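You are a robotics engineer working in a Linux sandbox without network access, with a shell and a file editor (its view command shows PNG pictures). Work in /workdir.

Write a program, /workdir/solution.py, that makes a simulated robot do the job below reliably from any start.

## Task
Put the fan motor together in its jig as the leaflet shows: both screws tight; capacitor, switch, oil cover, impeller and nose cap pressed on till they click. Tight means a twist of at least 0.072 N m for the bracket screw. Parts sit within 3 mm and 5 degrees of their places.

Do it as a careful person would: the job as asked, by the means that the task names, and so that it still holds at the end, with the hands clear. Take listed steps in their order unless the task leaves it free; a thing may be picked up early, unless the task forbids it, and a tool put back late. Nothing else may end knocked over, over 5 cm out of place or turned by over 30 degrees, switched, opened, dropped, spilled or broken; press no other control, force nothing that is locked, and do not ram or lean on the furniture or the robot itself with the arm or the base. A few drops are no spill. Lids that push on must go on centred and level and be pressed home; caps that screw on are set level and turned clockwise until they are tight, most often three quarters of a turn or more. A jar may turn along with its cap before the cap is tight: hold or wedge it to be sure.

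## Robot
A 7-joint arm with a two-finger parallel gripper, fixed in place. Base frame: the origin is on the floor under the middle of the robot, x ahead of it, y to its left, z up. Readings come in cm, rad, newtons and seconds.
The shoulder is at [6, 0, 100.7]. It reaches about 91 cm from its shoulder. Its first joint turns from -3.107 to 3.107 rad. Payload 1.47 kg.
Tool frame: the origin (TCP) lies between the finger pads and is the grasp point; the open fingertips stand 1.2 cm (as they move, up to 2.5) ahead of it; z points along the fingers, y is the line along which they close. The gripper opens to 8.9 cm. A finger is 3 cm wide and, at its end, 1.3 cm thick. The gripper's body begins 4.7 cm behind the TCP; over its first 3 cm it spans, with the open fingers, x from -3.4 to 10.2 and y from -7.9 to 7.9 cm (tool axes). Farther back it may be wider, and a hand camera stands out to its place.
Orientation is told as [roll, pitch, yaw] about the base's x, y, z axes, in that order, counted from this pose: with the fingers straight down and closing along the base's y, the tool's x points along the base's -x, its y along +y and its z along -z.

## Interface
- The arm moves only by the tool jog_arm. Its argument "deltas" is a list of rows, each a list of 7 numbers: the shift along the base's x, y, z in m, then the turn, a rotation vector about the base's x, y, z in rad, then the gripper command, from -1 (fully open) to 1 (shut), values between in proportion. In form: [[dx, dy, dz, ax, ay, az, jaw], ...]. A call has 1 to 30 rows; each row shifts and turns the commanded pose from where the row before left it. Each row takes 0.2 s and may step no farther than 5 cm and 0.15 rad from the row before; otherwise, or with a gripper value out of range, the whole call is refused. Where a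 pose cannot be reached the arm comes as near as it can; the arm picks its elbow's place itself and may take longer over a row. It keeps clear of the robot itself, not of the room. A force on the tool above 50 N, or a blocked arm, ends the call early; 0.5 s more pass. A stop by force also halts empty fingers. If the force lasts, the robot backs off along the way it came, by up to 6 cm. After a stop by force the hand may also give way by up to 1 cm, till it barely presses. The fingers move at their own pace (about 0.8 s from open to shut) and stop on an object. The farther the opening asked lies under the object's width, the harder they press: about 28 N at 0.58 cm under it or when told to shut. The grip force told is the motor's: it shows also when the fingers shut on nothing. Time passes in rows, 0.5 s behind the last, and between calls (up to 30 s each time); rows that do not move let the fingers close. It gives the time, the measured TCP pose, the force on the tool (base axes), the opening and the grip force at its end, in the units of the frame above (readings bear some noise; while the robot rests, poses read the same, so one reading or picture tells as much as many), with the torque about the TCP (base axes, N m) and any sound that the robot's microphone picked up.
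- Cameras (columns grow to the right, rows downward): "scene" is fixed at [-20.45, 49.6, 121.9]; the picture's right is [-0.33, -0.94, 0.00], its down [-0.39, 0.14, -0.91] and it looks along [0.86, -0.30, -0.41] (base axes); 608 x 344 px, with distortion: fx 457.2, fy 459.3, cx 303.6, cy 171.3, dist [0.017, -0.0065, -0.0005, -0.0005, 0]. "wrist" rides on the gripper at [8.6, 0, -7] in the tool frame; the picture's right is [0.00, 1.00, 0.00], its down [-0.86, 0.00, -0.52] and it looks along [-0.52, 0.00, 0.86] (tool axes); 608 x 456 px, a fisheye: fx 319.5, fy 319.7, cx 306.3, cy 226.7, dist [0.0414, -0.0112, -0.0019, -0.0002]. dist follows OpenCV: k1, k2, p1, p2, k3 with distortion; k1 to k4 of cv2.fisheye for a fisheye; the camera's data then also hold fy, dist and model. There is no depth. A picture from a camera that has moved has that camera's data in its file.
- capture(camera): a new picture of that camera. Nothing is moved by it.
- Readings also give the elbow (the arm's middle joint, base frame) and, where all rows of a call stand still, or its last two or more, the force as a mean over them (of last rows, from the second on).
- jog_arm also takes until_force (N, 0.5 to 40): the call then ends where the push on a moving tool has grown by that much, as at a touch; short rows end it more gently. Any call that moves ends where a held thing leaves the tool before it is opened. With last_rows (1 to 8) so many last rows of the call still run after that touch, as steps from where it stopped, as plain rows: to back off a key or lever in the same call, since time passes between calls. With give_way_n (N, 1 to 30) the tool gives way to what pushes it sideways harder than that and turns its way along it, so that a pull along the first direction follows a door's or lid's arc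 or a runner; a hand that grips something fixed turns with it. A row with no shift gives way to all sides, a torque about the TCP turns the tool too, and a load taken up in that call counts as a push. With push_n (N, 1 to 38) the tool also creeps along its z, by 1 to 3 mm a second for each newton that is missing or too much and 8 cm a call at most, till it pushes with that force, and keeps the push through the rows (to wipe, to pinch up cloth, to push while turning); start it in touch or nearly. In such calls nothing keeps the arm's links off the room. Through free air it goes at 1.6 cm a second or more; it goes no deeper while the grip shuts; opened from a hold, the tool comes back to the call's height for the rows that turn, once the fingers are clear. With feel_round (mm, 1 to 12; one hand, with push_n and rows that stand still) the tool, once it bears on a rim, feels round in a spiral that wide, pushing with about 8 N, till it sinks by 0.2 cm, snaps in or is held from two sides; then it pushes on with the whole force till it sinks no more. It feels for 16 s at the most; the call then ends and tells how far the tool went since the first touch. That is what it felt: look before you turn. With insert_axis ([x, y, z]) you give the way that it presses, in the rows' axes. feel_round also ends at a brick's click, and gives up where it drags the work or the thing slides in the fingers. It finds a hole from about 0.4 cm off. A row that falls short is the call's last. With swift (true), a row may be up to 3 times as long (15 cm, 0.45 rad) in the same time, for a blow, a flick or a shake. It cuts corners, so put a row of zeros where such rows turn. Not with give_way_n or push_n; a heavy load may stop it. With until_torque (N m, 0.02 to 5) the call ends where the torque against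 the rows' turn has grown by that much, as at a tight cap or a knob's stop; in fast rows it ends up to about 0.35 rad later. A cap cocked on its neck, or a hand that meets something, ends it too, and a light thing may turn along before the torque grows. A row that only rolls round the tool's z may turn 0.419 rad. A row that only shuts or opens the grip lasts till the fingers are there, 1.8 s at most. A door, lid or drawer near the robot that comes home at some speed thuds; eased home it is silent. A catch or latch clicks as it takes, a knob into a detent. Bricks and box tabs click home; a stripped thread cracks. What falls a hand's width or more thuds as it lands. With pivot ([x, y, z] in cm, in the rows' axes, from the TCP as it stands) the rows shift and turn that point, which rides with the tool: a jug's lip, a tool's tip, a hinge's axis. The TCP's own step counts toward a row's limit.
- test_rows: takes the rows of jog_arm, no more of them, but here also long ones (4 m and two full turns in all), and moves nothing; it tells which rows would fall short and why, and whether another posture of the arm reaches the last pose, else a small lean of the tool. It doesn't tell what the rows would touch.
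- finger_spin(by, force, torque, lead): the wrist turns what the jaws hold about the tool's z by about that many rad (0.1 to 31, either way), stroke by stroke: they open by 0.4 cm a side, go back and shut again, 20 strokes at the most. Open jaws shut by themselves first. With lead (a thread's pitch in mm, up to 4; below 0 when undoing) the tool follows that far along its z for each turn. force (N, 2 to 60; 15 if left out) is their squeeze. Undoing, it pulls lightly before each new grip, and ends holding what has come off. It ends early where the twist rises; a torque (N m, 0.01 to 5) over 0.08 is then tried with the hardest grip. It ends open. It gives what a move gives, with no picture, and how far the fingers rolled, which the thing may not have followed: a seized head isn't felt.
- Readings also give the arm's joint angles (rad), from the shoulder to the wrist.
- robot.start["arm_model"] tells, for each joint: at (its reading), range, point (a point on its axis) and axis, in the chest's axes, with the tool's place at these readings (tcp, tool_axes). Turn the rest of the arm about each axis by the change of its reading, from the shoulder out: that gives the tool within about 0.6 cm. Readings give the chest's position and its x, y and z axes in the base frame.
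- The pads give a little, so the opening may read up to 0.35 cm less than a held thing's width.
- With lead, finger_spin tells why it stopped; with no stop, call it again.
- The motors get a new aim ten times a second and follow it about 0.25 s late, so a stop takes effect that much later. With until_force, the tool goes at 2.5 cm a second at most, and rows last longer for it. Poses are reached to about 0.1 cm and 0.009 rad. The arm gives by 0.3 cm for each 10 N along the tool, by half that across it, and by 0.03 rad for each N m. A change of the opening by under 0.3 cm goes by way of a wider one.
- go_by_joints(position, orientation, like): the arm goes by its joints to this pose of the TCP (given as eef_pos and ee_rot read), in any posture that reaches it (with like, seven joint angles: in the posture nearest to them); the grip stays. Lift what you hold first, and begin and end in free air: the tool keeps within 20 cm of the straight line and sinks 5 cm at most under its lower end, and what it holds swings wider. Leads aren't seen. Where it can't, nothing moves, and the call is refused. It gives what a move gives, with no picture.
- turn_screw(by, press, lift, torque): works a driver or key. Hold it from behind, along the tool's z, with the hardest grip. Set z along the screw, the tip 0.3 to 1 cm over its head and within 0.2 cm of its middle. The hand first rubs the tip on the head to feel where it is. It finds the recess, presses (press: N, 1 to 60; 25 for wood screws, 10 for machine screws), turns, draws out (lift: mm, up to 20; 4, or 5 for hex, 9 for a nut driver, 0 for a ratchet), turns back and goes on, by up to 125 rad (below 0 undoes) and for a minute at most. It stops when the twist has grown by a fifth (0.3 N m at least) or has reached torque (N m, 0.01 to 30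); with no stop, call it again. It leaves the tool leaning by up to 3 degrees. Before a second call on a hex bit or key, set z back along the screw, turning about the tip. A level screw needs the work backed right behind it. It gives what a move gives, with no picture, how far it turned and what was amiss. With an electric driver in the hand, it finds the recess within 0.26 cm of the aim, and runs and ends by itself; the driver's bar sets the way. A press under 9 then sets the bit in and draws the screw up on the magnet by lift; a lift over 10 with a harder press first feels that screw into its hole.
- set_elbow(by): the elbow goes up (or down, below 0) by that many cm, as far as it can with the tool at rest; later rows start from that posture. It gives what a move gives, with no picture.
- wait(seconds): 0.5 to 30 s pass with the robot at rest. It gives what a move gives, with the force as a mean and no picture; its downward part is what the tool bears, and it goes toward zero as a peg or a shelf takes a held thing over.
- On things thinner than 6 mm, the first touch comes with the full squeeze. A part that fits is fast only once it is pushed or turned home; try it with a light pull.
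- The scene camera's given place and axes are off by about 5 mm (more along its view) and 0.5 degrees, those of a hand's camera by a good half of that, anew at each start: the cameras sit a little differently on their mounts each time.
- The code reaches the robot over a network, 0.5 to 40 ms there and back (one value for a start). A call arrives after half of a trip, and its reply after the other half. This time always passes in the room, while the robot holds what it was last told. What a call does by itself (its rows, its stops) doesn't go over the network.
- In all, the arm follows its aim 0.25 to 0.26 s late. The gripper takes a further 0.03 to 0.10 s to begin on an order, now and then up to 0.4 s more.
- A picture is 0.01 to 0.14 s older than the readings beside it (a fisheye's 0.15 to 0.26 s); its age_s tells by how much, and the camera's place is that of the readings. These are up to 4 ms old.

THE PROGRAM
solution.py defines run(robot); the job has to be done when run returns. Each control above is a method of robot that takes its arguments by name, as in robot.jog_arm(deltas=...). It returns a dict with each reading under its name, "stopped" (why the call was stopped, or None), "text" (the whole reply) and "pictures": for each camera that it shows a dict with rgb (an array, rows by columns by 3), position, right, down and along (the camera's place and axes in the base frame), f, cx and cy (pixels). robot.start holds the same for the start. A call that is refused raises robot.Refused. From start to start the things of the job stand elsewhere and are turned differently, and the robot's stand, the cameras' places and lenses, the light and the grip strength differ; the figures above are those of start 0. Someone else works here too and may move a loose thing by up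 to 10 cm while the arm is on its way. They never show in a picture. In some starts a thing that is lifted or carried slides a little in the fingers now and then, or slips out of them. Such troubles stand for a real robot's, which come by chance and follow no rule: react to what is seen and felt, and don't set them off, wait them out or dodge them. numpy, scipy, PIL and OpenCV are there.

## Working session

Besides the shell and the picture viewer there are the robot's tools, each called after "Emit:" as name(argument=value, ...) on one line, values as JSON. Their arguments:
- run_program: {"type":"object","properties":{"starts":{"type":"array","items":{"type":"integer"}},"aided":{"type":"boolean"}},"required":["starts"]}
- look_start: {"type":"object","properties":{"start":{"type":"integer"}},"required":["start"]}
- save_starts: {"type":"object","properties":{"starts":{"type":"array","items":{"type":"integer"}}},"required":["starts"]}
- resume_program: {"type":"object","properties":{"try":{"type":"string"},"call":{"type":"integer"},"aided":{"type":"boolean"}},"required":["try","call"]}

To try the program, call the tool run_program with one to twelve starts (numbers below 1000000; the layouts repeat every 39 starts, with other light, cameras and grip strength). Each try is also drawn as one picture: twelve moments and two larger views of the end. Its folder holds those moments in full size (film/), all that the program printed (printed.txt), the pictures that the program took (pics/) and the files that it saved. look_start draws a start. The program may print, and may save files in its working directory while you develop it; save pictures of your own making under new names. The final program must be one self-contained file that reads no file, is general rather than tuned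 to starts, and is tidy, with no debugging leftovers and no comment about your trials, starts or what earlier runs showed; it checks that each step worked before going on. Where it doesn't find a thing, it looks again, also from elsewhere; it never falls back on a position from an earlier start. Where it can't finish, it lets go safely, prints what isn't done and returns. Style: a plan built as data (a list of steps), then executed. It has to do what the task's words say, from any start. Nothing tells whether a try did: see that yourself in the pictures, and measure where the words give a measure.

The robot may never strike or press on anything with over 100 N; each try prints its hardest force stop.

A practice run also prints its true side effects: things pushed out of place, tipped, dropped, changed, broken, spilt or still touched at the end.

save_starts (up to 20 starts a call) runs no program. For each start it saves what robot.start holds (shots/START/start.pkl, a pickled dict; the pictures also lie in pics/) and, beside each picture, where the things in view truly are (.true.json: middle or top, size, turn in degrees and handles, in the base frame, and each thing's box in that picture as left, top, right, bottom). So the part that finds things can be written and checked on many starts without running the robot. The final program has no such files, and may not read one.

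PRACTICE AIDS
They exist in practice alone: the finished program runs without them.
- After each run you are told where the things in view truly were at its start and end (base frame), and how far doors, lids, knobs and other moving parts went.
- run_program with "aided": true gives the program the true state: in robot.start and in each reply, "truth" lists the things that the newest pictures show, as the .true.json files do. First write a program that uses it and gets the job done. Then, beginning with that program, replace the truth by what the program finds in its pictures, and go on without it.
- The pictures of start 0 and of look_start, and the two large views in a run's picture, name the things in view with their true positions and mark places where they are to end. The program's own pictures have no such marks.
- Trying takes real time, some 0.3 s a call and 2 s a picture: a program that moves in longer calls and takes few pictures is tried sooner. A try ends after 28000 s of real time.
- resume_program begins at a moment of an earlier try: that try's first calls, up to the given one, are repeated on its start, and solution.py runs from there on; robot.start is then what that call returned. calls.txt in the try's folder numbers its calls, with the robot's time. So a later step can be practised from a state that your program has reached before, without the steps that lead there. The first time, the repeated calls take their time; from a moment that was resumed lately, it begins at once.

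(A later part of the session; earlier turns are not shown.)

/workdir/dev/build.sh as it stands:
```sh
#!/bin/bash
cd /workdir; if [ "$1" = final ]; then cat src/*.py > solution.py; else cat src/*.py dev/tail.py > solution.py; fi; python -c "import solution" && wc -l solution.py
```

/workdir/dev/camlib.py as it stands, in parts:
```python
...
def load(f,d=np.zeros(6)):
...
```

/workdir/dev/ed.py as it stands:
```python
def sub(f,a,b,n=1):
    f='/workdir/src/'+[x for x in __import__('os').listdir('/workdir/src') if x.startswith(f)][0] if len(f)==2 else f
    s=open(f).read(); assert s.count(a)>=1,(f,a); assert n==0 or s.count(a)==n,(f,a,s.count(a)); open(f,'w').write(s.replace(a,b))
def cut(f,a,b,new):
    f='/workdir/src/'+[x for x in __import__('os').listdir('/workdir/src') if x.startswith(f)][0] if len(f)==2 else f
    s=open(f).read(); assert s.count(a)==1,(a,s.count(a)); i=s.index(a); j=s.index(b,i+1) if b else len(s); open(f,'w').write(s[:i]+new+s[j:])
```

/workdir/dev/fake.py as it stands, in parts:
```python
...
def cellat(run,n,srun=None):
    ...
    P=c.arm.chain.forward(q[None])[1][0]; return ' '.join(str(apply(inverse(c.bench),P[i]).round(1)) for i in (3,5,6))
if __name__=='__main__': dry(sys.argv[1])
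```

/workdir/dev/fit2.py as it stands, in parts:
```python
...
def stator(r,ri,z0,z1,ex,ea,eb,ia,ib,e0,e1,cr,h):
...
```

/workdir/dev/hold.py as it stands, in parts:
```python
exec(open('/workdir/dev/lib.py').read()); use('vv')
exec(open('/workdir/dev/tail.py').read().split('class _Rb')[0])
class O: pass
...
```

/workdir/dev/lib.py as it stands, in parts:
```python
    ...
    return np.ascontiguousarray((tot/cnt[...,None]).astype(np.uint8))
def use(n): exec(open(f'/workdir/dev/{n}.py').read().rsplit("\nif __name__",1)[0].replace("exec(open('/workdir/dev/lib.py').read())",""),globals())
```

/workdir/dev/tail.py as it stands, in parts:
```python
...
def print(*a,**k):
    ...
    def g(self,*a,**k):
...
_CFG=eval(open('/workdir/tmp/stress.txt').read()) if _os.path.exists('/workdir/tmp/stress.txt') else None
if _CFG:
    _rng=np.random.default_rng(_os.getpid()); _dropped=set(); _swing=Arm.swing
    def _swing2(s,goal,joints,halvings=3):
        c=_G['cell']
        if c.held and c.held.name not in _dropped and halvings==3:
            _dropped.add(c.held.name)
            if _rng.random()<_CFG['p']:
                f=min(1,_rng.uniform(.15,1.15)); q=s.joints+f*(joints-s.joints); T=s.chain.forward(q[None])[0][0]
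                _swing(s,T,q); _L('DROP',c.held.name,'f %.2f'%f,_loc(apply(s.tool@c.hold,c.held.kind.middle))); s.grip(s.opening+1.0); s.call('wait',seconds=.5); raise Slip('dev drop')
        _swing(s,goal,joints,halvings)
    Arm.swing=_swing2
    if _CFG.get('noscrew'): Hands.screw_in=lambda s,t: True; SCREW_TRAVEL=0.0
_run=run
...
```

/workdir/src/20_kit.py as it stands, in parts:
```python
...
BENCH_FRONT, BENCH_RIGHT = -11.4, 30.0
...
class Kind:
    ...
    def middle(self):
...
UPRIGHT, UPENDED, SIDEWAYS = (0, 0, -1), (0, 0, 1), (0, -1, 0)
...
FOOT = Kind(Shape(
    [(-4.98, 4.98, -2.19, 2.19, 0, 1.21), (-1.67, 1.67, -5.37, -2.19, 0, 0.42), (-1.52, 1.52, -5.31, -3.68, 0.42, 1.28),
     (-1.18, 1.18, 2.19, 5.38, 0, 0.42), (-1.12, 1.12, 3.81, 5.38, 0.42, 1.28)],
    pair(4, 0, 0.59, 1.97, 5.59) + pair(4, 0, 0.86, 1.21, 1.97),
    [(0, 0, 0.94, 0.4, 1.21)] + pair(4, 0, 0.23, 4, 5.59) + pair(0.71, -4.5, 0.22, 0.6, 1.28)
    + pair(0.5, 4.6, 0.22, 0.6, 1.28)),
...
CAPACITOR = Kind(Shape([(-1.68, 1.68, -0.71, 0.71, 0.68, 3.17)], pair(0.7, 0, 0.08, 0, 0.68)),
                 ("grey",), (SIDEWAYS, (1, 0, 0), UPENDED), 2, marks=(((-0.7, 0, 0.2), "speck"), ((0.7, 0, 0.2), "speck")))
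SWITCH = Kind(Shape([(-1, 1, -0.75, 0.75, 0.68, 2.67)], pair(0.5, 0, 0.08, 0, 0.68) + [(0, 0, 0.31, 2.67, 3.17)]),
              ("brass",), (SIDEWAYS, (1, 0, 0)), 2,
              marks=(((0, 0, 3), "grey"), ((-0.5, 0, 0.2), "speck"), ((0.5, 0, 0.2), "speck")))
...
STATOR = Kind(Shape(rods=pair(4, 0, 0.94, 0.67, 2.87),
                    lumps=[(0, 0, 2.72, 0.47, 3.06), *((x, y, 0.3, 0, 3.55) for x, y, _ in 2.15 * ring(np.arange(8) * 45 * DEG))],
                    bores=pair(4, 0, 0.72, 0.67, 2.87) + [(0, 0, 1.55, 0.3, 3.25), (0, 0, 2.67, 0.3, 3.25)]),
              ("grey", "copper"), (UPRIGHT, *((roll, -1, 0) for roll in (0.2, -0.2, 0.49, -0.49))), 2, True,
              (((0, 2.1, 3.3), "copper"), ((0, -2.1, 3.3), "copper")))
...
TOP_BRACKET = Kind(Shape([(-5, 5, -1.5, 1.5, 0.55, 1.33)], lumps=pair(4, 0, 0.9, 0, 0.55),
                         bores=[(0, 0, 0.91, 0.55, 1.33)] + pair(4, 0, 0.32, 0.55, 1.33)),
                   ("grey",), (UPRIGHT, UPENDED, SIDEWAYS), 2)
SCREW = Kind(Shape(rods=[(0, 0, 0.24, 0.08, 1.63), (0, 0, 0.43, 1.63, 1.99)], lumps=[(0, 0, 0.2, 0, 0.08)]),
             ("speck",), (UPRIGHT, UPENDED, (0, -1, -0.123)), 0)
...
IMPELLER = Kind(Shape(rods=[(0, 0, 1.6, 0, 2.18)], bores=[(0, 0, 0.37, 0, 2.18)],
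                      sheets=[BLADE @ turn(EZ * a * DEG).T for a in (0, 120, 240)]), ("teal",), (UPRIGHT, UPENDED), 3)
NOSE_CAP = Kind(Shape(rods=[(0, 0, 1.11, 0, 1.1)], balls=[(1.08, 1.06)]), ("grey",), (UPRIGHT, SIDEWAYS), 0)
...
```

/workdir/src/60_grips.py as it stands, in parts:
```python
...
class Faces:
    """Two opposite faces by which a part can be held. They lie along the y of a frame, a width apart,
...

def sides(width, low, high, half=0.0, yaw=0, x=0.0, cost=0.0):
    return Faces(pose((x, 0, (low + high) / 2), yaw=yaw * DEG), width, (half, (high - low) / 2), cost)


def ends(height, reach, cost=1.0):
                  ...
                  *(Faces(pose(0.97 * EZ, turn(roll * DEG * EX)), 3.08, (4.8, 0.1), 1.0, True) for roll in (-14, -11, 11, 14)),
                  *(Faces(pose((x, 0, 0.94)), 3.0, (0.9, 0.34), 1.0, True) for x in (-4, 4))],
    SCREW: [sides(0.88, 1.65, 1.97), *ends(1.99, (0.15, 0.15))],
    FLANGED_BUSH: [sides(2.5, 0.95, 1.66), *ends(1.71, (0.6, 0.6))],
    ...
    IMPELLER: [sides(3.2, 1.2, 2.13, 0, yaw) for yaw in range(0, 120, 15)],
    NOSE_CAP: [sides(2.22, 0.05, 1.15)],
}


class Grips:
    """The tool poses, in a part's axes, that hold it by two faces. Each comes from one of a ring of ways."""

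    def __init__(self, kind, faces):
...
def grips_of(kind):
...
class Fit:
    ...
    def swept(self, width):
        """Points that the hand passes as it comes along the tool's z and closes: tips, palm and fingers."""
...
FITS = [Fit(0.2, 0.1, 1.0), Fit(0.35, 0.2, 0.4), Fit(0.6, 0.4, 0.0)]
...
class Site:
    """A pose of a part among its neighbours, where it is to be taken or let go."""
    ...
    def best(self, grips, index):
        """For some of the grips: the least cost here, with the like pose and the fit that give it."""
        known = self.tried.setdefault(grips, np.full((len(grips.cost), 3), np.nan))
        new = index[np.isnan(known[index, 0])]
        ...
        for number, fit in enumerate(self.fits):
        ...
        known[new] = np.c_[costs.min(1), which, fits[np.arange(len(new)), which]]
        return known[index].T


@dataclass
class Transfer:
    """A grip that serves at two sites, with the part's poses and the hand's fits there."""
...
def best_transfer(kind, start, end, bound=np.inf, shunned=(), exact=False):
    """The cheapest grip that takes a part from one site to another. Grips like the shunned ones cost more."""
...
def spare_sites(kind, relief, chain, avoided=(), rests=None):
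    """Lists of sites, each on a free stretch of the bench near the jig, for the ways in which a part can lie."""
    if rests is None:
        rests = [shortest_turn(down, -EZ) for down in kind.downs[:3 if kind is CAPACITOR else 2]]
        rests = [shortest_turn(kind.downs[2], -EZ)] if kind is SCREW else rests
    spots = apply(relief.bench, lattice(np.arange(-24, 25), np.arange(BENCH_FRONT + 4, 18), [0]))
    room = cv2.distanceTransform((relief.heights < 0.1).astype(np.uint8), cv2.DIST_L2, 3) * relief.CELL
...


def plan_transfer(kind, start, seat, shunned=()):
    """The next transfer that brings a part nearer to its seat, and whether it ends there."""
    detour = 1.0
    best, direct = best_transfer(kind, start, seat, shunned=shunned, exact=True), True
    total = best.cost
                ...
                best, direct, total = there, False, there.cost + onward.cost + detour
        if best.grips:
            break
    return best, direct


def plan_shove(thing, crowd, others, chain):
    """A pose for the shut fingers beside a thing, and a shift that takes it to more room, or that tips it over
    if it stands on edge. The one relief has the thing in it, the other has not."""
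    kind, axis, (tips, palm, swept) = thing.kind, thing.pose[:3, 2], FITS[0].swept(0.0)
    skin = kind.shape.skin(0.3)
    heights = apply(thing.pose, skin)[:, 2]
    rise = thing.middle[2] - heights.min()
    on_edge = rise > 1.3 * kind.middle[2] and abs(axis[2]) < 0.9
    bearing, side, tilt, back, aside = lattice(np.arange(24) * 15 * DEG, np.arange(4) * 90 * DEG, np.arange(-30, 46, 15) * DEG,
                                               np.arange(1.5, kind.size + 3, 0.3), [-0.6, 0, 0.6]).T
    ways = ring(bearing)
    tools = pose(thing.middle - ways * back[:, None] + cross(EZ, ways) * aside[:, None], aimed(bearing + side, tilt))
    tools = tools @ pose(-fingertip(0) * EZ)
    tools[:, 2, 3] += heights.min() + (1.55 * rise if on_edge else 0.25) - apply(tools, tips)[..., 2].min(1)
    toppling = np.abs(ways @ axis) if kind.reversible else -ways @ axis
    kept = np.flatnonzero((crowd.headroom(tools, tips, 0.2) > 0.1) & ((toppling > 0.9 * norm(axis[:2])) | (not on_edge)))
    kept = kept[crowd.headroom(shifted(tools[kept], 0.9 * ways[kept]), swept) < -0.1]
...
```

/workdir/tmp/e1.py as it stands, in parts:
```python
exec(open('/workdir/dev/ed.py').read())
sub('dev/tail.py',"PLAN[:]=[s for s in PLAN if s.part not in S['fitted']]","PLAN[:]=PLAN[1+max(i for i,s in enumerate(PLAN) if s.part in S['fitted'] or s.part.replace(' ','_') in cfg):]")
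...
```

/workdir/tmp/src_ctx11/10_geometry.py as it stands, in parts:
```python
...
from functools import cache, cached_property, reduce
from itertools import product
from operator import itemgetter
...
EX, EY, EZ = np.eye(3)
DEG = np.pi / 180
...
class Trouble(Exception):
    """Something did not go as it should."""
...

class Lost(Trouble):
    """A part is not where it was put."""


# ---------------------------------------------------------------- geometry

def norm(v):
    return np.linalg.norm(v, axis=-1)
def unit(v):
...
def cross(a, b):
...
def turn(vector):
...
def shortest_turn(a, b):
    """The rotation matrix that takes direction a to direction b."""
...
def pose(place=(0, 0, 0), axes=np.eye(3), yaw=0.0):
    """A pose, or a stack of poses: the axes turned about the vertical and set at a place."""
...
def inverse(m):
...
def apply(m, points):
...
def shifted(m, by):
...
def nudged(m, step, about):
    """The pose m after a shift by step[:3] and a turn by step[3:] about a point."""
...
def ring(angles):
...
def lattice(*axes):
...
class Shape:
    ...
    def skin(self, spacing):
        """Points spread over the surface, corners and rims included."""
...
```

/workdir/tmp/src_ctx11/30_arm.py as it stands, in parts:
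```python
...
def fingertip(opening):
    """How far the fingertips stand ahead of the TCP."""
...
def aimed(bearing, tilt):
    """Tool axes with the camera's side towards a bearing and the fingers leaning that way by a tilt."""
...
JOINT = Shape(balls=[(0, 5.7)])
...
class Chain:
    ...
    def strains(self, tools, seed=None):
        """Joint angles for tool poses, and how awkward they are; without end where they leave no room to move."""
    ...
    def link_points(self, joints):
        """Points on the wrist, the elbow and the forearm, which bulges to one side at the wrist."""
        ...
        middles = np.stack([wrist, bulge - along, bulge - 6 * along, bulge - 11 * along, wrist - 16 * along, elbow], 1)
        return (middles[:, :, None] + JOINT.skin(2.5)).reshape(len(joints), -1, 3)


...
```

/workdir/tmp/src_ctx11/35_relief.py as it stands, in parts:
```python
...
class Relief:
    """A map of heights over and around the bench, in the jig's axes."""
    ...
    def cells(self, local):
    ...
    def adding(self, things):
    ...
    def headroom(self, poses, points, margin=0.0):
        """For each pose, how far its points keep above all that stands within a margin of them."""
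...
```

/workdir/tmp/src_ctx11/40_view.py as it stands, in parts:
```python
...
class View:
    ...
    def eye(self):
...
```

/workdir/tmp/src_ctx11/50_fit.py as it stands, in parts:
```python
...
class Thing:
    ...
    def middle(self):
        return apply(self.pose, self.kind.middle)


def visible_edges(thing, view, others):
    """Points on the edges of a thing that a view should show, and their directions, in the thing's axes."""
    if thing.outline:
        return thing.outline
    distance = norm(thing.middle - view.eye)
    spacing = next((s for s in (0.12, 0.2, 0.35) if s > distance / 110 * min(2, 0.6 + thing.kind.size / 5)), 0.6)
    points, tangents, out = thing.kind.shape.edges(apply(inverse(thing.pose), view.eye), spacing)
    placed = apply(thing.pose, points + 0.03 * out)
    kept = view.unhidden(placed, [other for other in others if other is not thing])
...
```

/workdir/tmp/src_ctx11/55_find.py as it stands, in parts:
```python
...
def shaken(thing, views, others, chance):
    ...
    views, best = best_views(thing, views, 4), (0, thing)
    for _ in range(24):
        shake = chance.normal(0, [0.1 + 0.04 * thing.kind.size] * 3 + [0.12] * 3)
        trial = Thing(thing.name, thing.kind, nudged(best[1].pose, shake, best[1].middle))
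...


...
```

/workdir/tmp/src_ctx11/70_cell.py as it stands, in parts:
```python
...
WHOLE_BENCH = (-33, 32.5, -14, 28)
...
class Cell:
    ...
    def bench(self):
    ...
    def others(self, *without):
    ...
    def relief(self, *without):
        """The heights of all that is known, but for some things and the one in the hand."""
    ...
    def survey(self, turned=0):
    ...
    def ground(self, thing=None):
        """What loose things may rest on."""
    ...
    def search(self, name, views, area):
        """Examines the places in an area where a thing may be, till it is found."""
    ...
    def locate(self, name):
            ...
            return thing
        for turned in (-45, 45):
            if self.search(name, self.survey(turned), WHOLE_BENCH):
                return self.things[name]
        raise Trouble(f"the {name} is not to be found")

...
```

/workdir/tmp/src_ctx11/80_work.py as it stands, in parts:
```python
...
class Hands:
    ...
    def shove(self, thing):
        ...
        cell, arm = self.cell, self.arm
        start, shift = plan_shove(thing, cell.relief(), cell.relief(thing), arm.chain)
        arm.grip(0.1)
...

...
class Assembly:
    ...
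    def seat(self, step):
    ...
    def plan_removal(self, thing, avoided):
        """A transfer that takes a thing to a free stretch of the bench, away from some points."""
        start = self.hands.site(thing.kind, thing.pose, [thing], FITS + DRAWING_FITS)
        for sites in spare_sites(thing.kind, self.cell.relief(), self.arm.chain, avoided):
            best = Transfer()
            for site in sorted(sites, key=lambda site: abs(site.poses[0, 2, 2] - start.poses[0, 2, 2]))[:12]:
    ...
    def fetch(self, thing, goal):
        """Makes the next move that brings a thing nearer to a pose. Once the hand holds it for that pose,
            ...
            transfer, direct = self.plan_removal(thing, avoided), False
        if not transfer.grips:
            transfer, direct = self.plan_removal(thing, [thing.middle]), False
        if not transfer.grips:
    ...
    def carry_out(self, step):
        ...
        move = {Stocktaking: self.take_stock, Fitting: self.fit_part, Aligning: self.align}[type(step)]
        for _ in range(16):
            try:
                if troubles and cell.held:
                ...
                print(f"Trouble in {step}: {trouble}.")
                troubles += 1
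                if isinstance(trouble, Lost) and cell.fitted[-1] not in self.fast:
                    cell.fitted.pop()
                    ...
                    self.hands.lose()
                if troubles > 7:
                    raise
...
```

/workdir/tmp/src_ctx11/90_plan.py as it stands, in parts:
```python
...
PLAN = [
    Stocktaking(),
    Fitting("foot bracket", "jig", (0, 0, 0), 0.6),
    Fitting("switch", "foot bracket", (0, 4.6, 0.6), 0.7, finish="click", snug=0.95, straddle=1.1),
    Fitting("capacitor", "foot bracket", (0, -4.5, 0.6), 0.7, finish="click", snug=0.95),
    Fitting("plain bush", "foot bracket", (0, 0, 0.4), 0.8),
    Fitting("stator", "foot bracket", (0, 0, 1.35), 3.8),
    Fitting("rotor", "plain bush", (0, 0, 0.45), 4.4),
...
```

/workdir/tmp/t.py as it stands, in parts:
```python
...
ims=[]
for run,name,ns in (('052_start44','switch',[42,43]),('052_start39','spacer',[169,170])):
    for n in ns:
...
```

View /workdir/tmp/a.png

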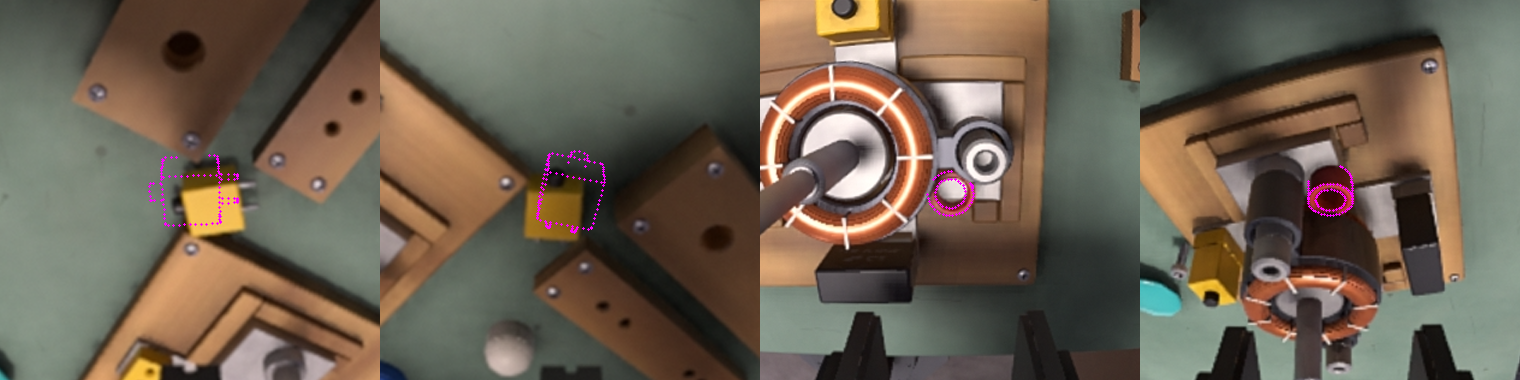

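```bash
cd /workdir
cat > tmp/e.py <<'EOF'
exec(open('/workdir/dev/ed.py').read())
sub('60','''        if best.grips:
            break
    return best, direct
''','''        if best.grips:
            break
    return (best, direct) if best.grips else (plan_long_way(kind, start, seat, shunned), False)


def plan_long_way(kind, start, seat, shunned):
    """The first of three or four transfers that bring a part to its seat, found by going back from there."""
    for sites in spare_sites(kind, start.relief, start.chain):
        stops = [(0, seat)]
        for _ in range(3):
            costs = [min(cost + best_transfer(kind, site, stop, exact=stop is seat).cost for cost, stop in stops[:4]) for site in sites]
            stops = sorted(((cost, site) for cost, site in zip(costs, sites) if cost < np.inf), key=first)
            sites = [site for cost, site in zip(costs, sites) if cost == np.inf]
            ways = [(cost + (there := best_transfer(kind, start, stop, shunned=shunned)).cost, there) for cost, stop in stops]
            total, there = min(ways, key=first, default=(np.inf, None))
            if total < np.inf:
                return there
            if not stops:
                break
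    return Transfer()
''')
EOF
python tmp/e.py; cat > dev/rest.py <<'EOF'
# rest.py part count seed [region]: random resting poses, kinematic fetch loop
exec(open('/workdir/dev/lib.py').read()); use('fake')
from scipy.spatial import Delaunay
RUNS=['051_start72','051_start73','051_start74','051_start75','051_start76','051_start77','052_start44','052_start46','052_start39','052_start79','051_start65','051_start67']
def stage(run,part):
    A,c,r,S=cellat(run,12); c.things={n:Thing(n,KINDS[n],p) for n,p in S['things'].items()}; c.fitted=[]
    for st in PLAN[1:-1]:
        if st.part==part: return A,c,st
        if st.part not in c.things: c.things[st.part]=Thing(st.part,KINDS[st.part],np.eye(4))
        c.things[st.part].pose=A.seat(st); c.fitted.append(c.things[st.part])
def sample(c,t,rng,box):
    k=t.kind; sk=k.shape.skin(.1); rel=c.relief(t); g=c.ground(t)
    for _ in range(3000):
        i=rng.integers(len(k.downs)); R=turn(EZ*rng.uniform(0,7))@shortest_turn(k.downs[i],-EZ)
        P=pose(apply(c.bench,(rng.uniform(*box[:2]),rng.uniform(*box[2:]),9))-R@k.middle,R); P=shifted(P,-EZ*g.headroom(P,sk))
        if rel.headroom(P,sk)<-.02: continue
        L=apply(rel.back@P,sk); on=L[L[:,2]-g.heights[g.cells(L)]<.08][:,:2]; m=apply(rel.back@P,k.middle)
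        if len(on)<3 or m[2]>7: continue
        if Delaunay(np.r_[on,on+(.08,0),on-(.08,0),on+(0,.08),on-(0,.08)]).find_simplex(m[:2])>=0: return P,i
def simulate(A,c,st,t):
    log=[]; h=A.hands
    def pick(th,tr): th.pose=tr.poses[0]; c.held,c.hold=th,inverse(tr.grip); h.tr=tr; log.append(('' if th is t else th.name[:4])+'%.1f'%tr.cost)
    def sd(goal,o): c.held.pose,c.held=goal@c.hold,None
    def shove(th):
        s,d=plan_shove(th,c.relief(),c.relief(th),c.arm.chain); sk=th.kind.shape.skin(.2); g=c.ground(th); log.append('shove'); k=th.kind
        if th.middle[2]-apply(th.pose,sk)[:,2].min()>1.3*k.middle[2]: th.pose=pose(th.pose[:3,3]+.6*d+EZ)
        else:
            for _ in range(int(norm(d)/.2)-3):
                for a,y in product((0,.6,-.6,1.1,-1.1),(0,.15,-.15)):
                    P=nudged(th.pose,np.r_[turn(EZ*a)@unit(d)*.2,0,0,y],th.middle)
                    if g.headroom(P,sk)>-.15: th.pose=P; break
        th.pose=shifted(th.pose,-EZ*g.headroom(th.pose,sk))
    h.pick,h.set_down,h.shove=pick,sd,shove; c.locate=lambda n:c.things[n]
    for _ in range(7):
        try:
            if A.fetch(t,shifted(A.seat(st),st.drop*EZ)): return True,log
        except Trouble as e: log.append('NOWAY'); break
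    return False,log
def case(part,seed,box):
    rng=np.random.default_rng(seed); run=RUNS[seed%len(RUNS)]; A,c,st=stage(run,part); t=c.things[part]; t.pose,i=sample(c,t,rng,box); return A,c,st,t,i
BOX={'all':(-16,24,-8,17),'near':(-9,12,-8,9)}
if __name__=='__main__':
    for part in sys.argv[1].replace('_',' ').split(','):
        n=int(sys.argv[2]); s0=int(sys.argv[3]); bad=0; steps=0; t0=time.time()
        for seed in range(s0,s0+n):
            A,c,st,t,i=case(part,seed,BOX[sys.argv[4]]); m=apply(inverse(c.bench),t.middle).round(1); ok,log=simulate(A,c,st,t); bad+=not ok; steps+=len(log)
            if not ok or 'shove' in log or len(log)>4: print('  ','ok ' if ok else 'BAD',seed,'down',i,m,' '.join(log),flush=True)
        print(part,'bad %d/%d steps %.1f %.0fs'%(bad,n,steps/n,time.time()-t0),flush=True)
EOF
export OMP_NUM_THREADS=1 OPENBLAS_NUM_THREADS=1; (timeout 420 python dev/rest.py plain_bush,stator,rotor 24 0 near > tmp/o1.txt 2>&1 &  timeout 420 python dev/rest.py switch,capacitor 20 0 near > tmp/o2.txt 2>&1; wait); cat tmp/o1.txt tmp/o2.txt
```

```text
plain bush bad 0/24 steps 2.0 328s
switch bad 0/20 steps 1.9 71s
capacitor bad 0/20 steps 1.8 212s
```

```bash
cd /workdir && cat > tmp/e.py <<'EOF'
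exec(open('/workdir/dev/ed.py').read())
cut('60','def plan_shove(',None,'''def plan_shove(thing, crowd, others, chain, chance):
    """A pose for the shut fingers beside a thing, and a shift that takes it to more room, or that tips it over
    if it stands on edge. The one relief has the thing in it, the other has not."""
    kind, axis, (tips, palm, swept) = thing.kind, thing.pose[:3, 2], FITS[0].swept(0.0)
    skin, hand = kind.shape.skin(0.3), np.r_[tips, swept[::3], palm[::2]]
    lowest = apply(thing.pose, skin)[:, 2].min()
    rise, alone = thing.middle[2] - lowest, Relief(crowd.bench, crowd.leaflet).adding([thing])
    on_edge = rise > 1.3 * kind.middle[2] and abs(axis[2]) < 0.9
    bearing, side, tilt, back, aside = lattice(np.arange(24) * 15 * DEG, np.arange(8) * 45 * DEG, np.arange(-30, 46, 15) * DEG,
                                               np.arange(1.2, kind.size + 3, 0.3), [-0.6, 0, 0.6]).T
    ways = ring(bearing)
    tools = pose(thing.middle - ways * back[:, None] + cross(EZ, ways) * aside[:, None], aimed(bearing + side, tilt))
    tools = tools @ pose(-fingertip(0) * EZ)
    tools[:, 2, 3] += lowest + (1.55 * rise if on_edge else 0.25) - apply(tools, tips)[..., 2].min(1)
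    toppling = (np.abs(ways @ axis) if kind.reversible else -ways @ axis) / (norm(axis[:2]) + 1e-9)
    kept, found = np.flatnonzero((toppling > 0.9) | (not on_edge)), []
    for points in (tips, hand):
        tools[kept, 2, 3] += (0.1 - crowd.headroom(tools[kept], points, 0.2)).clip(0)
        overlap = -alone.headroom(shifted(tools[kept], 0.9 * ways[kept]), tips)
        kept, overlap = kept[overlap > 0.12], overlap[overlap > 0.12]
    efforts = np.zeros(len(tools))
    efforts[kept] = 0.3 / overlap.clip(None, 0.6) + (crowd.headroom(tools[kept], tips, 0.5) < 0.1)
    efforts += tilt ** 2 + np.abs(aside) + 0.5 * np.abs(np.sin(2 * side)) - 10 * toppling * on_edge
    efforts += 1.5 * chance.random(24)[np.unique(bearing, return_inverse=True)[1]] * (not on_edge)
    kept = kept[np.argsort(efforts[kept] + 2 * chance.random(len(kept)))[:1500]]
    for length in np.arange(0, 5.1, 0.7):
        moved, places = (shifted(start, length * ways[kept]) for start in (tools[kept], thing.pose))
        u, v, _ = apply(crowd.back, apply(places, kind.middle)).T
        joints, costs = chain.strains(moved)
        free = (others.headroom(moved, hand, 0.2) > 0.09) & (others.headroom(places, (skin + kind.middle) / 2) > -0.1)
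        free &= (others.headroom(np.eye(4), chain.link_points(joints), 0.8) > 0.5) & np.isfinite(costs)
        costs += efforts[kept] - 0.5 * min(length, 4)
        costs += sum(others.headroom(places, skin, margin) < -0.2 for margin in (0, 0.5, 1.5, 3))
        safe = free & (length > 1.3) & (u < BENCH_RIGHT - 3) & (v > BENCH_FRONT + 3) | (free & (length > 1.3) & (ways[kept] @ inward > 0.7))
        found += [(cost, tools[i], length * ways[i]) for cost, i in zip(costs[safe], kept[safe])]
        if not len(kept := kept[free]):
            break
    if not found:
        raise Trouble(f"there is no way to take the {thing.name}")
    return min(found, key=first)[1:]
''')
sub('60','''        safe = free & (length > 1.3) & (u < BENCH_RIGHT - 3) & (v > BENCH_FRONT + 3) | (free & (length > 1.3) & (ways[kept] @ inward > 0.7))
''','''        costs += 2 * (np.maximum(u - BENCH_RIGHT, BENCH_FRONT - v) + 5).clip(0)
        safe = free & (length > 1.3) & (u < BENCH_RIGHT - 1.5) & (v > BENCH_FRONT + 1.5)
''')
sub('80','cell.relief(thing), arm.chain)','cell.relief(thing), arm.chain, cell.chance)')
sub('30','''        return (middles[:, :, None] + JOINT.skin(2.5)).reshape(len(joints), -1, 3)''','''        return np.concatenate([middles + offset for offset in JOINT.skin(2.5)], 1)''')
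sub('/workdir/dev/rest.py','c.relief(th),c.arm.chain)','c.relief(th),c.arm.chain,c.chance)')
EOF
python tmp/e.py; cat > tmp/t.py <<'EOF'
exec(open('/workdir/dev/lib.py').read()); use('redet'); use('rest')
for run,name,n in (('052_start44','switch',44),('052_start39','spacer',170),('051_start75','stator',80)):
    A,c,r,S=cellat(run,n); t=c.things[name]; st=[s for s in PLAN[1:] if s.part==name][0]
    for k in range(2):
        t0=time.time()
        try: s,d=plan_shove(t,c.relief(),c.relief(t),c.arm.chain,c.chance); print(name,apply(inverse(c.bench),t.middle).round(1),'tip',apply(inverse(c.bench)@s,EZ*fingertip(0)).round(2),'z',(inverse(c.bench)@s)[:3,2].round(2),'d',(d@c.bench[:3,:3]).round(1),'%.1fs'%(time.time()-t0))
        except Trouble as e: print(e,time.time()-t0)
    print(simulate(A,c,st,t))
EOF
export OMP_NUM_THREADS=1 OPENBLAS_NUM_THREADS=1; (timeout 200 python tmp/t.py > tmp/o1.txt 2>&1 &  timeout 200 python dev/rest.py stator,rotor,foot_bracket 10 0 near > tmp/o2.txt 2>&1; wait); cat tmp/o1.txt tmp/o2.txt
```

```text
Traceback (most recent call last):
  File "/workdir/tmp/t.py", line 1, in <module>
    exec(open('/workdir/dev/lib.py').read()); use('redet'); use('rest')
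                                                            ~~~^^^^^^^^
  File "<string>", line 23, in use
  File "<string>", line 2
    ; use('fake')
    ^
SyntaxError: invalid syntax
```

```bash
cd /workdir && sed -i "s/^exec(open('\/workdir\/dev\/lib.py').read()); use('fake')/exec(open('\/workdir\/dev\/lib.py').read())\nuse('fake')/" dev/rest.py && cat > tmp/e.py <<'EOF'
exec(open('/workdir/dev/ed.py').read())
sub('60','''    detour = 1.0
    best, direct''','''    if not start.has_grip():
        return Transfer(), False
    detour = 1.0
    best, direct''')
sub('60','''        return known[index].T
''','''        return known[index].T

    def has_grip(self):
        return best_transfer(self.kind, self, self).grips is not None
''')
sub('80','''        for sites in spare_sites(thing.kind, self.cell.relief(), self.arm.chain, avoided):
''','''        for sites in spare_sites(thing.kind, self.cell.relief(), self.arm.chain, avoided) if start.has_grip() else ():
''')
EOF
python tmp/e.py; cat > tmp/p.py <<'EOF'
exec(open('/workdir/dev/lib.py').read()); use('rest')
import cProfile,pstats
pr=cProfile.Profile(); pr.enable()
for seed in range(3):
    t0=time.time(); A,c,st,t,i=case('stator',seed,BOX['near']); t1=time.time(); print(i,simulate(A,c,st,t),t1-t0,time.time()-t1,flush=True)
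pr.disable(); pstats.Stats(pr).sort_stats('cumtime').print_stats(14)
EOF
export OMP_NUM_THREADS=1 OPENBLAS_NUM_THREADS=1; (timeout 100 python tmp/t.py > tmp/o1.txt 2>&1 &  timeout 100 python tmp/p.py > tmp/o2.txt 2>&1; wait); cat tmp/o1.txt; cut -c1-150 tmp/o2.txt | grep -v '^$'
```

```text
switch [8.4 6.2 0.7] tip [7.81 2.59 1.16] z [-0.26 -0.   -0.97] d [-0.   4.2 -0. ] 3.0s
switch [8.4 6.2 0.7] tip [8.76 2.55 1.72] z [ 0.07 -0.25 -0.97] d [-1.3  4.7 -0. ] 2.7s
(True, ['shove', '0.9', '3.0'])
there is no way to take the spacer 1.7153801918029785
there is no way to take the spacer 0.8610682487487793
(False, ['NOWAY'])
stator [-14.6   4.6   2.7] tip [-10.96   6.67   4.24] z [-0.  0. -1.] d [-4.2 -2.4 -0. ] 6.4s
stator [-14.6   4.6   2.7] tip [-10.96   6.67   4.24] z [-0.  0. -1.] d [-4.2 -2.4 -0. ] 7.1s
(True, ['shove', '1.2'])
```

```bash
cd /workdir && cat > tmp/p.py <<'EOF'
import faulthandler; faulthandler.dump_traceback_later(15,repeat=True)
exec(open('/workdir/dev/lib.py').read()); use('rest')
t0=time.time(); A,c,st,t,i=case('stator',0,BOX['near']); t1=time.time(); print(i,t1-t0,apply(inverse(c.bench),t.middle),flush=True); print(simulate(A,c,st,t),time.time()-t1,flush=True)
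EOF
export OMP_NUM_THREADS=1 OPENBLAS_NUM_THREADS=1; timeout 35 python tmp/p.py 2>&1 | cut -c1-120 | head -40
```

```text
4 0.7573392391204834 [-8.14  -7.719  2.72 ]
Timeout (0:00:15)!
Thread 0x00007fd060f0d780 (most recent call first):
  File "/workdir/src/35_relief.py", line 34 in cells
  File "/workdir/src/35_relief.py", line 60 in headroom
  File "/workdir/src/60_grips.py", line 154 in best
  File "/workdir/src/60_grips.py", line 200 in best_transfer
  File "/workdir/src/60_grips.py", line 258 in <genexpr>
  File "/workdir/src/60_grips.py", line 258 in plan_long_way
  File "/workdir/src/60_grips.py", line 250 in plan_transfer
  File "/workdir/src/80_work.py", line 362 in plan
  File "/workdir/src/80_work.py", line 410 in fetch
  File "<string>", line 37 in simulate
  File "/workdir/tmp/p.py", line 3 in <module>
Timeout (0:00:15)!
Thread 0x00007fd060f0d780 (most recent call first):
  File "/workdir/src/35_relief.py", line 60 in headroom
  File "/workdir/src/60_grips.py", line 154 in best
  File "/workdir/src/60_grips.py", line 200 in best_transfer
  File "/workdir/src/60_grips.py", line 258 in <genexpr>
  File "/workdir/src/60_grips.py", line 258 in plan_long_way
  File "/workdir/src/60_grips.py", line 250 in plan_transfer
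  File "/workdir/src/80_work.py", line 362 in plan
  File "/workdir/src/80_work.py", line 410 in fetch
  File "<string>", line 37 in simulate
  File "/workdir/tmp/p.py", line 3 in <module>
```

```bash
cd /workdir && cat > tmp/e.py <<'EOF'
exec(open('/workdir/dev/ed.py').read())
sub('50','''        return apply(self.pose, self.kind.middle)
''','''        return apply(self.pose, self.kind.middle)

    @property
    def rise(self):
        """How far its middle is above its lowest point."""
        return self.middle[2] - apply(self.pose, self.kind.shape.skin(0.3))[:, 2].min()

    @property
    def on_edge(self):
        return self.rise > 1.3 * self.kind.middle[2] and abs(self.pose[2, 2]) < 0.9
''')
cut('60','''    skin, hand = kind.shape.skin(0.3), np.r_[tips''','''    bearing, side, tilt, back''','''    skin, hand, on_edge = kind.shape.skin(0.3), np.r_[tips, swept[::3], palm[::2]], thing.on_edge
    alone = Relief(crowd.bench, crowd.leaflet).adding([thing])
''')
sub('60','''lowest + (1.55 * rise if on_edge else 0.25) - apply''','''thing.middle[2] + (0.55 * thing.rise if on_edge else 0.25 - thing.rise) - apply''')
sub('60','''    return (best, direct) if best.grips else (plan_long_way(kind, start, seat, shunned), False)''','''    return (best, direct) if best.grips or kind.size > 3 else (plan_long_way(kind, start, seat, shunned), False)''')
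sub('60','''    """The first of three or four transfers that bring a part to its seat''','''    """The first of three or four transfers that bring a small part to its seat''')
sub('80','''        if not transfer.grips:
            transfer, direct = self.plan_removal(thing, [thing.middle]), False''','''        if not transfer.grips and not (thing.on_edge and thing.kind.size > 3):
            transfer, direct = self.plan_removal(thing, [thing.middle]), False''')
EOF
python tmp/e.py; export OMP_NUM_THREADS=1 OPENBLAS_NUM_THREADS=1; (timeout 240 python dev/rest.py stator,foot_bracket 6 0 near > tmp/o1.txt 2>&1 &  timeout 240 python dev/rest.py rotor,first_screw,flanged_bush 8 0 all > tmp/o2.txt 2>&1; wait); cat tmp/o1.txt tmp/o2.txt
```

```text
   ok  0 down 4 [-8.1 -7.7  2.7] shove 1.2
   BAD 1 down 2 [ 6.8 -5.5  3.9] NOWAY
   BAD 2 down 1 [10.5  5.3  3.9] NOWAY
   ok  4 down 3 [11.5 -6.6  2.7] shove 1.2
   BAD 5 down 1 [10.8  8.9  4.8] NOWAY
stator bad 3/6 steps 1.3 88s
foot bracket bad 0/6 steps 1.5 30s
rotor bad 0/8 steps 1.0 10s
   BAD 1 down 1 [-10.2  15.7   0.8] shove shove shove shove shove shove shove
   BAD 5 down 2 [-0.7  2.2  6.5] shove NOWAY
   BAD 6 down 1 [9.3 8.9 0.8] shove shove shove shove shove shove shove
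   BAD 7 down 1 [18.9 -7.9  0.8] shove shove shove shove shove shove shove
first screw bad 4/8 steps 3.4 141s
   BAD 1 down 1 [-10.2  15.7   0.7] 0.8 0.8 0.8 0.8 0.8 0.8 0.8
   BAD 3 down 1 [-11.5   1.8   0.7] 0.9 0.8 0.8 0.8 0.8 0.8 0.8
flanged bush bad 2/8 steps 2.5 78s
```

```bash
cd /workdir && cat > tmp/e.py <<'EOF'
exec(open('/workdir/dev/ed.py').read())
sub('60','''    if rests is None:
        rests = [shortest_turn(down, -EZ) for down in kind.downs[:3 if kind is CAPACITOR else 2]]
        rests = [shortest_turn(kind.downs[2], -EZ)] if kind is SCREW else rests
''','''    rests = rests or [shortest_turn(down, -EZ) for down in RESTS.get(kind, (UPRIGHT, SIDEWAYS))]
''')
sub('60','''    NOSE_CAP: [sides(2.22, 0.05, 1.15)],
}
''','''    NOSE_CAP: [sides(2.22, 0.05, 1.15)],
}

# How parts are set down for a new grip, if not upright or sideways: their own directions that point down then.
RESTS = {CAPACITOR: CAPACITOR.downs, SWITCH: SWITCH.downs, SCREW: SCREW.downs[2:],
         **dict.fromkeys((FOOT, STATOR, TOP_BRACKET, IMPELLER), [UPRIGHT])}
''')
sub('60','''def sides(width, low, high, half=0.0, yaw=0, x=0.0, cost=0.0):
    return Faces(pose((x, 0, (low + high) / 2), yaw=yaw * DEG), width, (half, (high - low) / 2), cost)''','''def sides(width, low, high, half=0.0, yaw=0, x=0.0, cost=0.0, rough=False):
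    return Faces(pose((x, 0, (low + high) / 2), yaw=yaw * DEG), width, (half, (high - low) / 2), cost, rough)''')
sub('60','''*(Faces(pose((x, 0, 0.94)), 3.0, (0.9, 0.34), 1.0, True) for x in (-4, 4))],''','''*(sides(3.0, 0.6, 1.28, 0.9, 0, x, 1.0, True) for x in (-4, 4))],''')
sub('60','''    SCREW: [sides(0.88, 1.65, 1.97), *ends(1.99, (0.15, 0.15))],''','''    SCREW: [sides(0.88, 1.65, 1.97), *ends(1.99, (0.15, 0.15)), sides(0.48, 0.1, 1.55, cost=2.0, rough=True)],''')
sub('60','''    kept, found = np.flatnonzero((toppling > 0.9) | (not on_edge)), []''','''    kept, found = np.flatnonzero((toppling > 0.6) | (not on_edge)), []''')
sub('60','''        free = (others.headroom(moved, hand, 0.2) > 0.09) & (others.headroom(places, (skin + kind.middle) / 2) > -0.1)
''','''        free = (others.headroom(moved, hand, 0.2) > 0.09) & (on_edge | (others.headroom(places, (skin + kind.middle) / 2) > -0.1))
''')
EOF
python tmp/e.py; cat > tmp/p.py <<'EOF'
exec(open('/workdir/dev/lib.py').read()); use('rest')
for part,seeds in (('stator',(1,2,5)),):
  for seed in seeds:
    A,c,st,t,i=case(part,seed,BOX['near']); t0=time.time()
    try: s,d=plan_shove(t,c.relief(),c.relief(t),c.arm.chain,c.chance); print(apply(inverse(c.bench),t.middle).round(1),(t.pose[:3,2]@c.bench[:3,:3]).round(1),'tip',apply(inverse(c.bench)@s,EZ*fingertip(0)).round(2),'z',(inverse(c.bench)@s)[:3,2].round(2),'d',(d@c.bench[:3,:3]).round(1),'%.1fs'%(time.time()-t0))
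    except Trouble as e: print(e,apply(inverse(c.bench),t.middle).round(1),(t.pose[:3,2]@c.bench[:3,:3]).round(1),time.time()-t0)
EOF
cat > tmp/t.py <<'EOF'
exec(open('/workdir/dev/lib.py').read()); use('rest')
for part in ('first screw','flanged bush','oil cover'):
    A,c,st=stage(RUNS[0],part); t=c.things[part]; t.pose=c.bench@pose((-14,2,0),shortest_turn(UPENDED,-EZ)); t.pose=shifted(t.pose,-EZ*c.ground(t).headroom(t.pose,t.kind.shape.skin(.1))); t0=time.time(); print(part,simulate(A,c,st,t),time.time()-t0,flush=True)
EOF
export OMP_NUM_THREADS=1 OPENBLAS_NUM_THREADS=1; (timeout 120 python tmp/p.py > tmp/o1.txt 2>&1 &  timeout 120 python tmp/t.py > tmp/o2.txt 2>&1; wait); cat tmp/o1.txt tmp/o2.txt
```

```text
[ 6.8 -5.5  3.9] [-0.9  0.5 -0. ] tip [ 3.44 -3.54  5.44] z [ 0. -0. -1.] d [ 1.8 -1.   0. ] 9.2s
[10.5  5.3  3.9] [0.1 1.  0. ] tip [10.47  9.54  5.42] z [ 0.  0. -1.] d [ 0.  -1.4 -0. ] 9.6s
[10.8  8.9  4.8] [-0.2 -1.  -0. ] tip [9.67 4.8  6.32] z [-0.  0. -1.] d [1.3 4.7 0. ] 9.2s
```

```bash
cd /workdir && cat > tmp/p.py <<'EOF'
exec(open('/workdir/dev/lib.py').read()); use('rest')
import signal,cProfile,pstats
part=sys.argv[1]
A,c,st=stage(RUNS[0],part); t=c.things[part]; t.pose=c.bench@pose((-14,2,0),shortest_turn(UPENDED,-EZ)); t.pose=shifted(t.pose,-EZ*c.ground(t).headroom(t.pose,t.kind.shape.skin(.1)))
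print([len(g.cost) for g in grips_of(t.kind)])
for f in ('plan_long_way','plan_transfer','plan_shove'):
    def w(*a,_f=globals()[f],_n=f,**k):
        t0=time.time(); r=_f(*a,**k); print(_n,'%.1f'%(time.time()-t0),getattr(r,'cost',None) or getattr(r[0],'cost',None),flush=True); return r
    globals()[f]=w
print(simulate(A,c,st,t))
EOF
export OMP_NUM_THREADS=1 OPENBLAS_NUM_THREADS=1; (timeout 70 python tmp/p.py "first screw" > tmp/o1.txt 2>&1 &  timeout 70 python tmp/p.py "flanged bush" > tmp/o2.txt 2>&1; wait); cat tmp/o1.txt tmp/o2.txt
```

```text
[1530, 45, 45, 1251]
plan_long_way 9.9 inf
plan_transfer 22.2 inf
plan_shove 4.2 None
plan_long_way 10.4 inf
plan_transfer 22.2 inf
[2244, 121, 121]
plan_long_way 10.3 inf
plan_transfer 16.7 inf
plan_shove 5.4 None
plan_long_way 9.9 inf
plan_transfer 16.0 inf
plan_shove 4.7 None
```

```bash
cd /workdir && cat > tmp/e.py <<'EOF'
exec(open('/workdir/dev/ed.py').read())
cut('60','def plan_long_way(','def plan_shove(','''def plan_long_way(kind, start, seat, shunned):
    """The first of up to four transfers that bring a small part to its seat, found by going back from there.
    If need be it ends just above the bench, where the fingers have more room."""
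    for sites in islice(spare_sites(kind, start.relief, start.chain), 2):
        stops = [(0, seat)]
        for _ in range(3):
            costs = [min((cost + best_transfer(kind, site, stop, exact=stop is seat).cost for cost, stop in stops[:4]),
                         default=np.inf) for site in sites]
            stops = sorted(((cost, site) for cost, site in zip(costs, sites) if cost < np.inf), key=first)
            sites = [site for cost, site in zip(costs, sites) if cost == np.inf]
            for fall in (0, 1.2):
                ways = [(cost, best_transfer(kind, start, stop.raised(fall), shunned=shunned)) for cost, stop in stops]
                if ways := [(cost + there.cost, there) for cost, there in ways if there.grips]:
                    return min(ways, key=first)[1]
    return Transfer()


''')
sub('60','''    def has_grip(self):''','''    def raised(self, height):
        return Site(self.kind, shifted(self.poses[0], height * EZ), self.relief, self.chain) if height else self

    def has_grip(self):''')
sub('10','from itertools import product','from itertools import islice, product')
sub('10','''class Lost(Trouble):
    """A part is not where it was put."""
''','''class Lost(Trouble):
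    """A part is not where it was put."""


class Missing(Trouble):
    """A part is nowhere to be seen."""
''')
sub('70','''        for turned in (-45, 45):
            if self.search(name, self.survey(turned), WHOLE_BENCH):
                return self.things[name]
        raise Trouble(f"the {name} is not to be found")''','''        for side in (-1, 1):
            if self.search(name, self.survey(side * self.chance.uniform(20, 70)), WHOLE_BENCH):
                return self.things[name]
        raise Missing(f"the {name} is not to be found")''')
sub('80','''        for _ in range(16):
            try:''','''        for _ in range(24):
            try:''')
sub('80','''                troubles += 1
''','''                troubles += 5 if isinstance(trouble, Missing) else 1
''')
sub('80','if troubles > 7:','if troubles > 9:')
EOF
python tmp/e.py; export OMP_NUM_THREADS=1 OPENBLAS_NUM_THREADS=1; (timeout 75 python tmp/p.py "first screw" > tmp/o1.txt 2>&1 &  timeout 75 python tmp/p.py "flanged bush" > tmp/o2.txt 2>&1; wait); cat tmp/o1.txt tmp/o2.txt
```

```text
[1530, 45, 45, 1251]
plan_long_way 4.8 4.014488702999149
plan_transfer 14.8 4.014488702999149
plan_transfer 0.5 2.9308762001198314
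(True, ['4.0', '2.9'])
[2244, 121, 121]
plan_long_way 4.7 2.299321965360908
plan_transfer 10.2 2.299321965360908
plan_transfer 0.4 2.3306990561282284
(True, ['2.3', '2.3'])
```

```bash
cd /workdir && cat > tmp/p.py <<'EOF'
exec(open('/workdir/dev/lib.py').read()); use('redet')
import re,collections
depth=collections.defaultdict(list); slides=collections.defaultdict(list)
for r in sorted(glob.glob('runs/04[7-9]*')+glob.glob('runs/05[01]*')):
    L=open(r+'/log.txt').read().splitlines()
    for l in L:
        if m:=re.search(r'\] pick (.*?) cost',l): part=m[1]
        if m:=re.search(r'gripped v(\d+)',l):
            D=pickle.load(open(r+'/v%03d.pkl'%int(m[1]),'rb'))
            if D['held']:
                k=KINDS[D['held']]; x,y,z=apply(D['hold'],k.shape.skin(.1)).T; w=D['opening']; on=(np.abs(x)<1.5)&(np.abs(y)>w/2-.2)&(np.abs(y)<w/2+.15)&(z<fingertip(w))
                if on.any(): depth[D['held']].append(fingertip(w)-z[on].min())
        if m:=re.search(r'hold v.*moved \[(.*?)\]',l):
            d=norm(np.array(m[1].split(),float))
            if d>.15: slides[part].append(round(float(d),1))
for n in depth: print(n,len(depth[n]),'depth',np.percentile(depth[n],[0,25,50,75]).round(2),'slides',slides[n])
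EOF
python tmp/p.py
```

```text
foot bracket 38 depth [1.83 3.29 3.34 3.37] slides [0.4, 0.5]
switch 69 depth [0.24 0.85 1.3  1.41] slides [0.2, 0.2, 0.2, 0.2]
capacitor 62 depth [0.53 0.83 1.08 1.22] slides [0.3, 0.3, 0.2, 0.3, 0.3]
plain bush 45 depth [0.48 0.6  0.65 0.69] slides [0.2]
stator 35 depth [0.49 0.52 0.56 0.59] slides []
rotor 37 depth [0.84 2.72 5.67 6.05] slides [1.0, 0.2, 0.3]
spacer 31 depth [0.7  0.78 0.83 0.86] slides []
top bracket 36 depth [0.51 1.01 1.12 1.18] slides [0.8, 0.2, 0.2]
first screw 36 depth [0.48 0.59 0.64 0.66] slides [0.5, 0.3]
second screw 43 depth [0.38 0.48 0.6  0.63] slides []
flanged bush 28 depth [0.61 0.66 0.69 0.72] slides []
oil cover 28 depth [0.74 1.02 1.05 1.09] slides []
impeller 27 depth [0.98 1.05 1.08 1.12] slides []
nose cap 27 depth [0.78 1.32 1.47 1.52] slides [0.2]
```

```bash
cd /workdir && cat > tmp/e.py <<'EOF'
exec(open('/workdir/dev/ed.py').read())
sub('90','(0, 0, 0.4), 0.8),','(0, 0, 0.4), 0.8, drop=0.45),')
sub('90','(0, 0, 1.35), 3.8),','(0, 0, 1.35), 3.8, drop=1.2),')
sub('/workdir/dev/tail.py','''        if c.held and c.held.name not in _dropped and halvings==3:
            _dropped.add(c.held.name)
            if _rng.random()<_CFG['p']:''','''        if c.held and _dropped.count(c.held.name)<_CFG['n'].get(c.held.name,0) and halvings==3:
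            _dropped.append(c.held.name)
            if True:''')
sub('/workdir/dev/tail.py','_dropped=set()','_dropped=[]')
sub('/workdir/dev/tail.py','''    if _CFG.get('noscrew')''','''    if _CFG.get('upto'): del PLAN[_CFG['upto']+1:]
    if _CFG.get('noscrew')''')
EOF
python tmp/e.py; echo "dict(n={},upto=6)" > tmp/stress.txt; dev/build.sh; FROM=4 N=3 timeout 100 python dev/fake.py 051_start75
```

```text
2539 solution.py
051_start75 9s 
```

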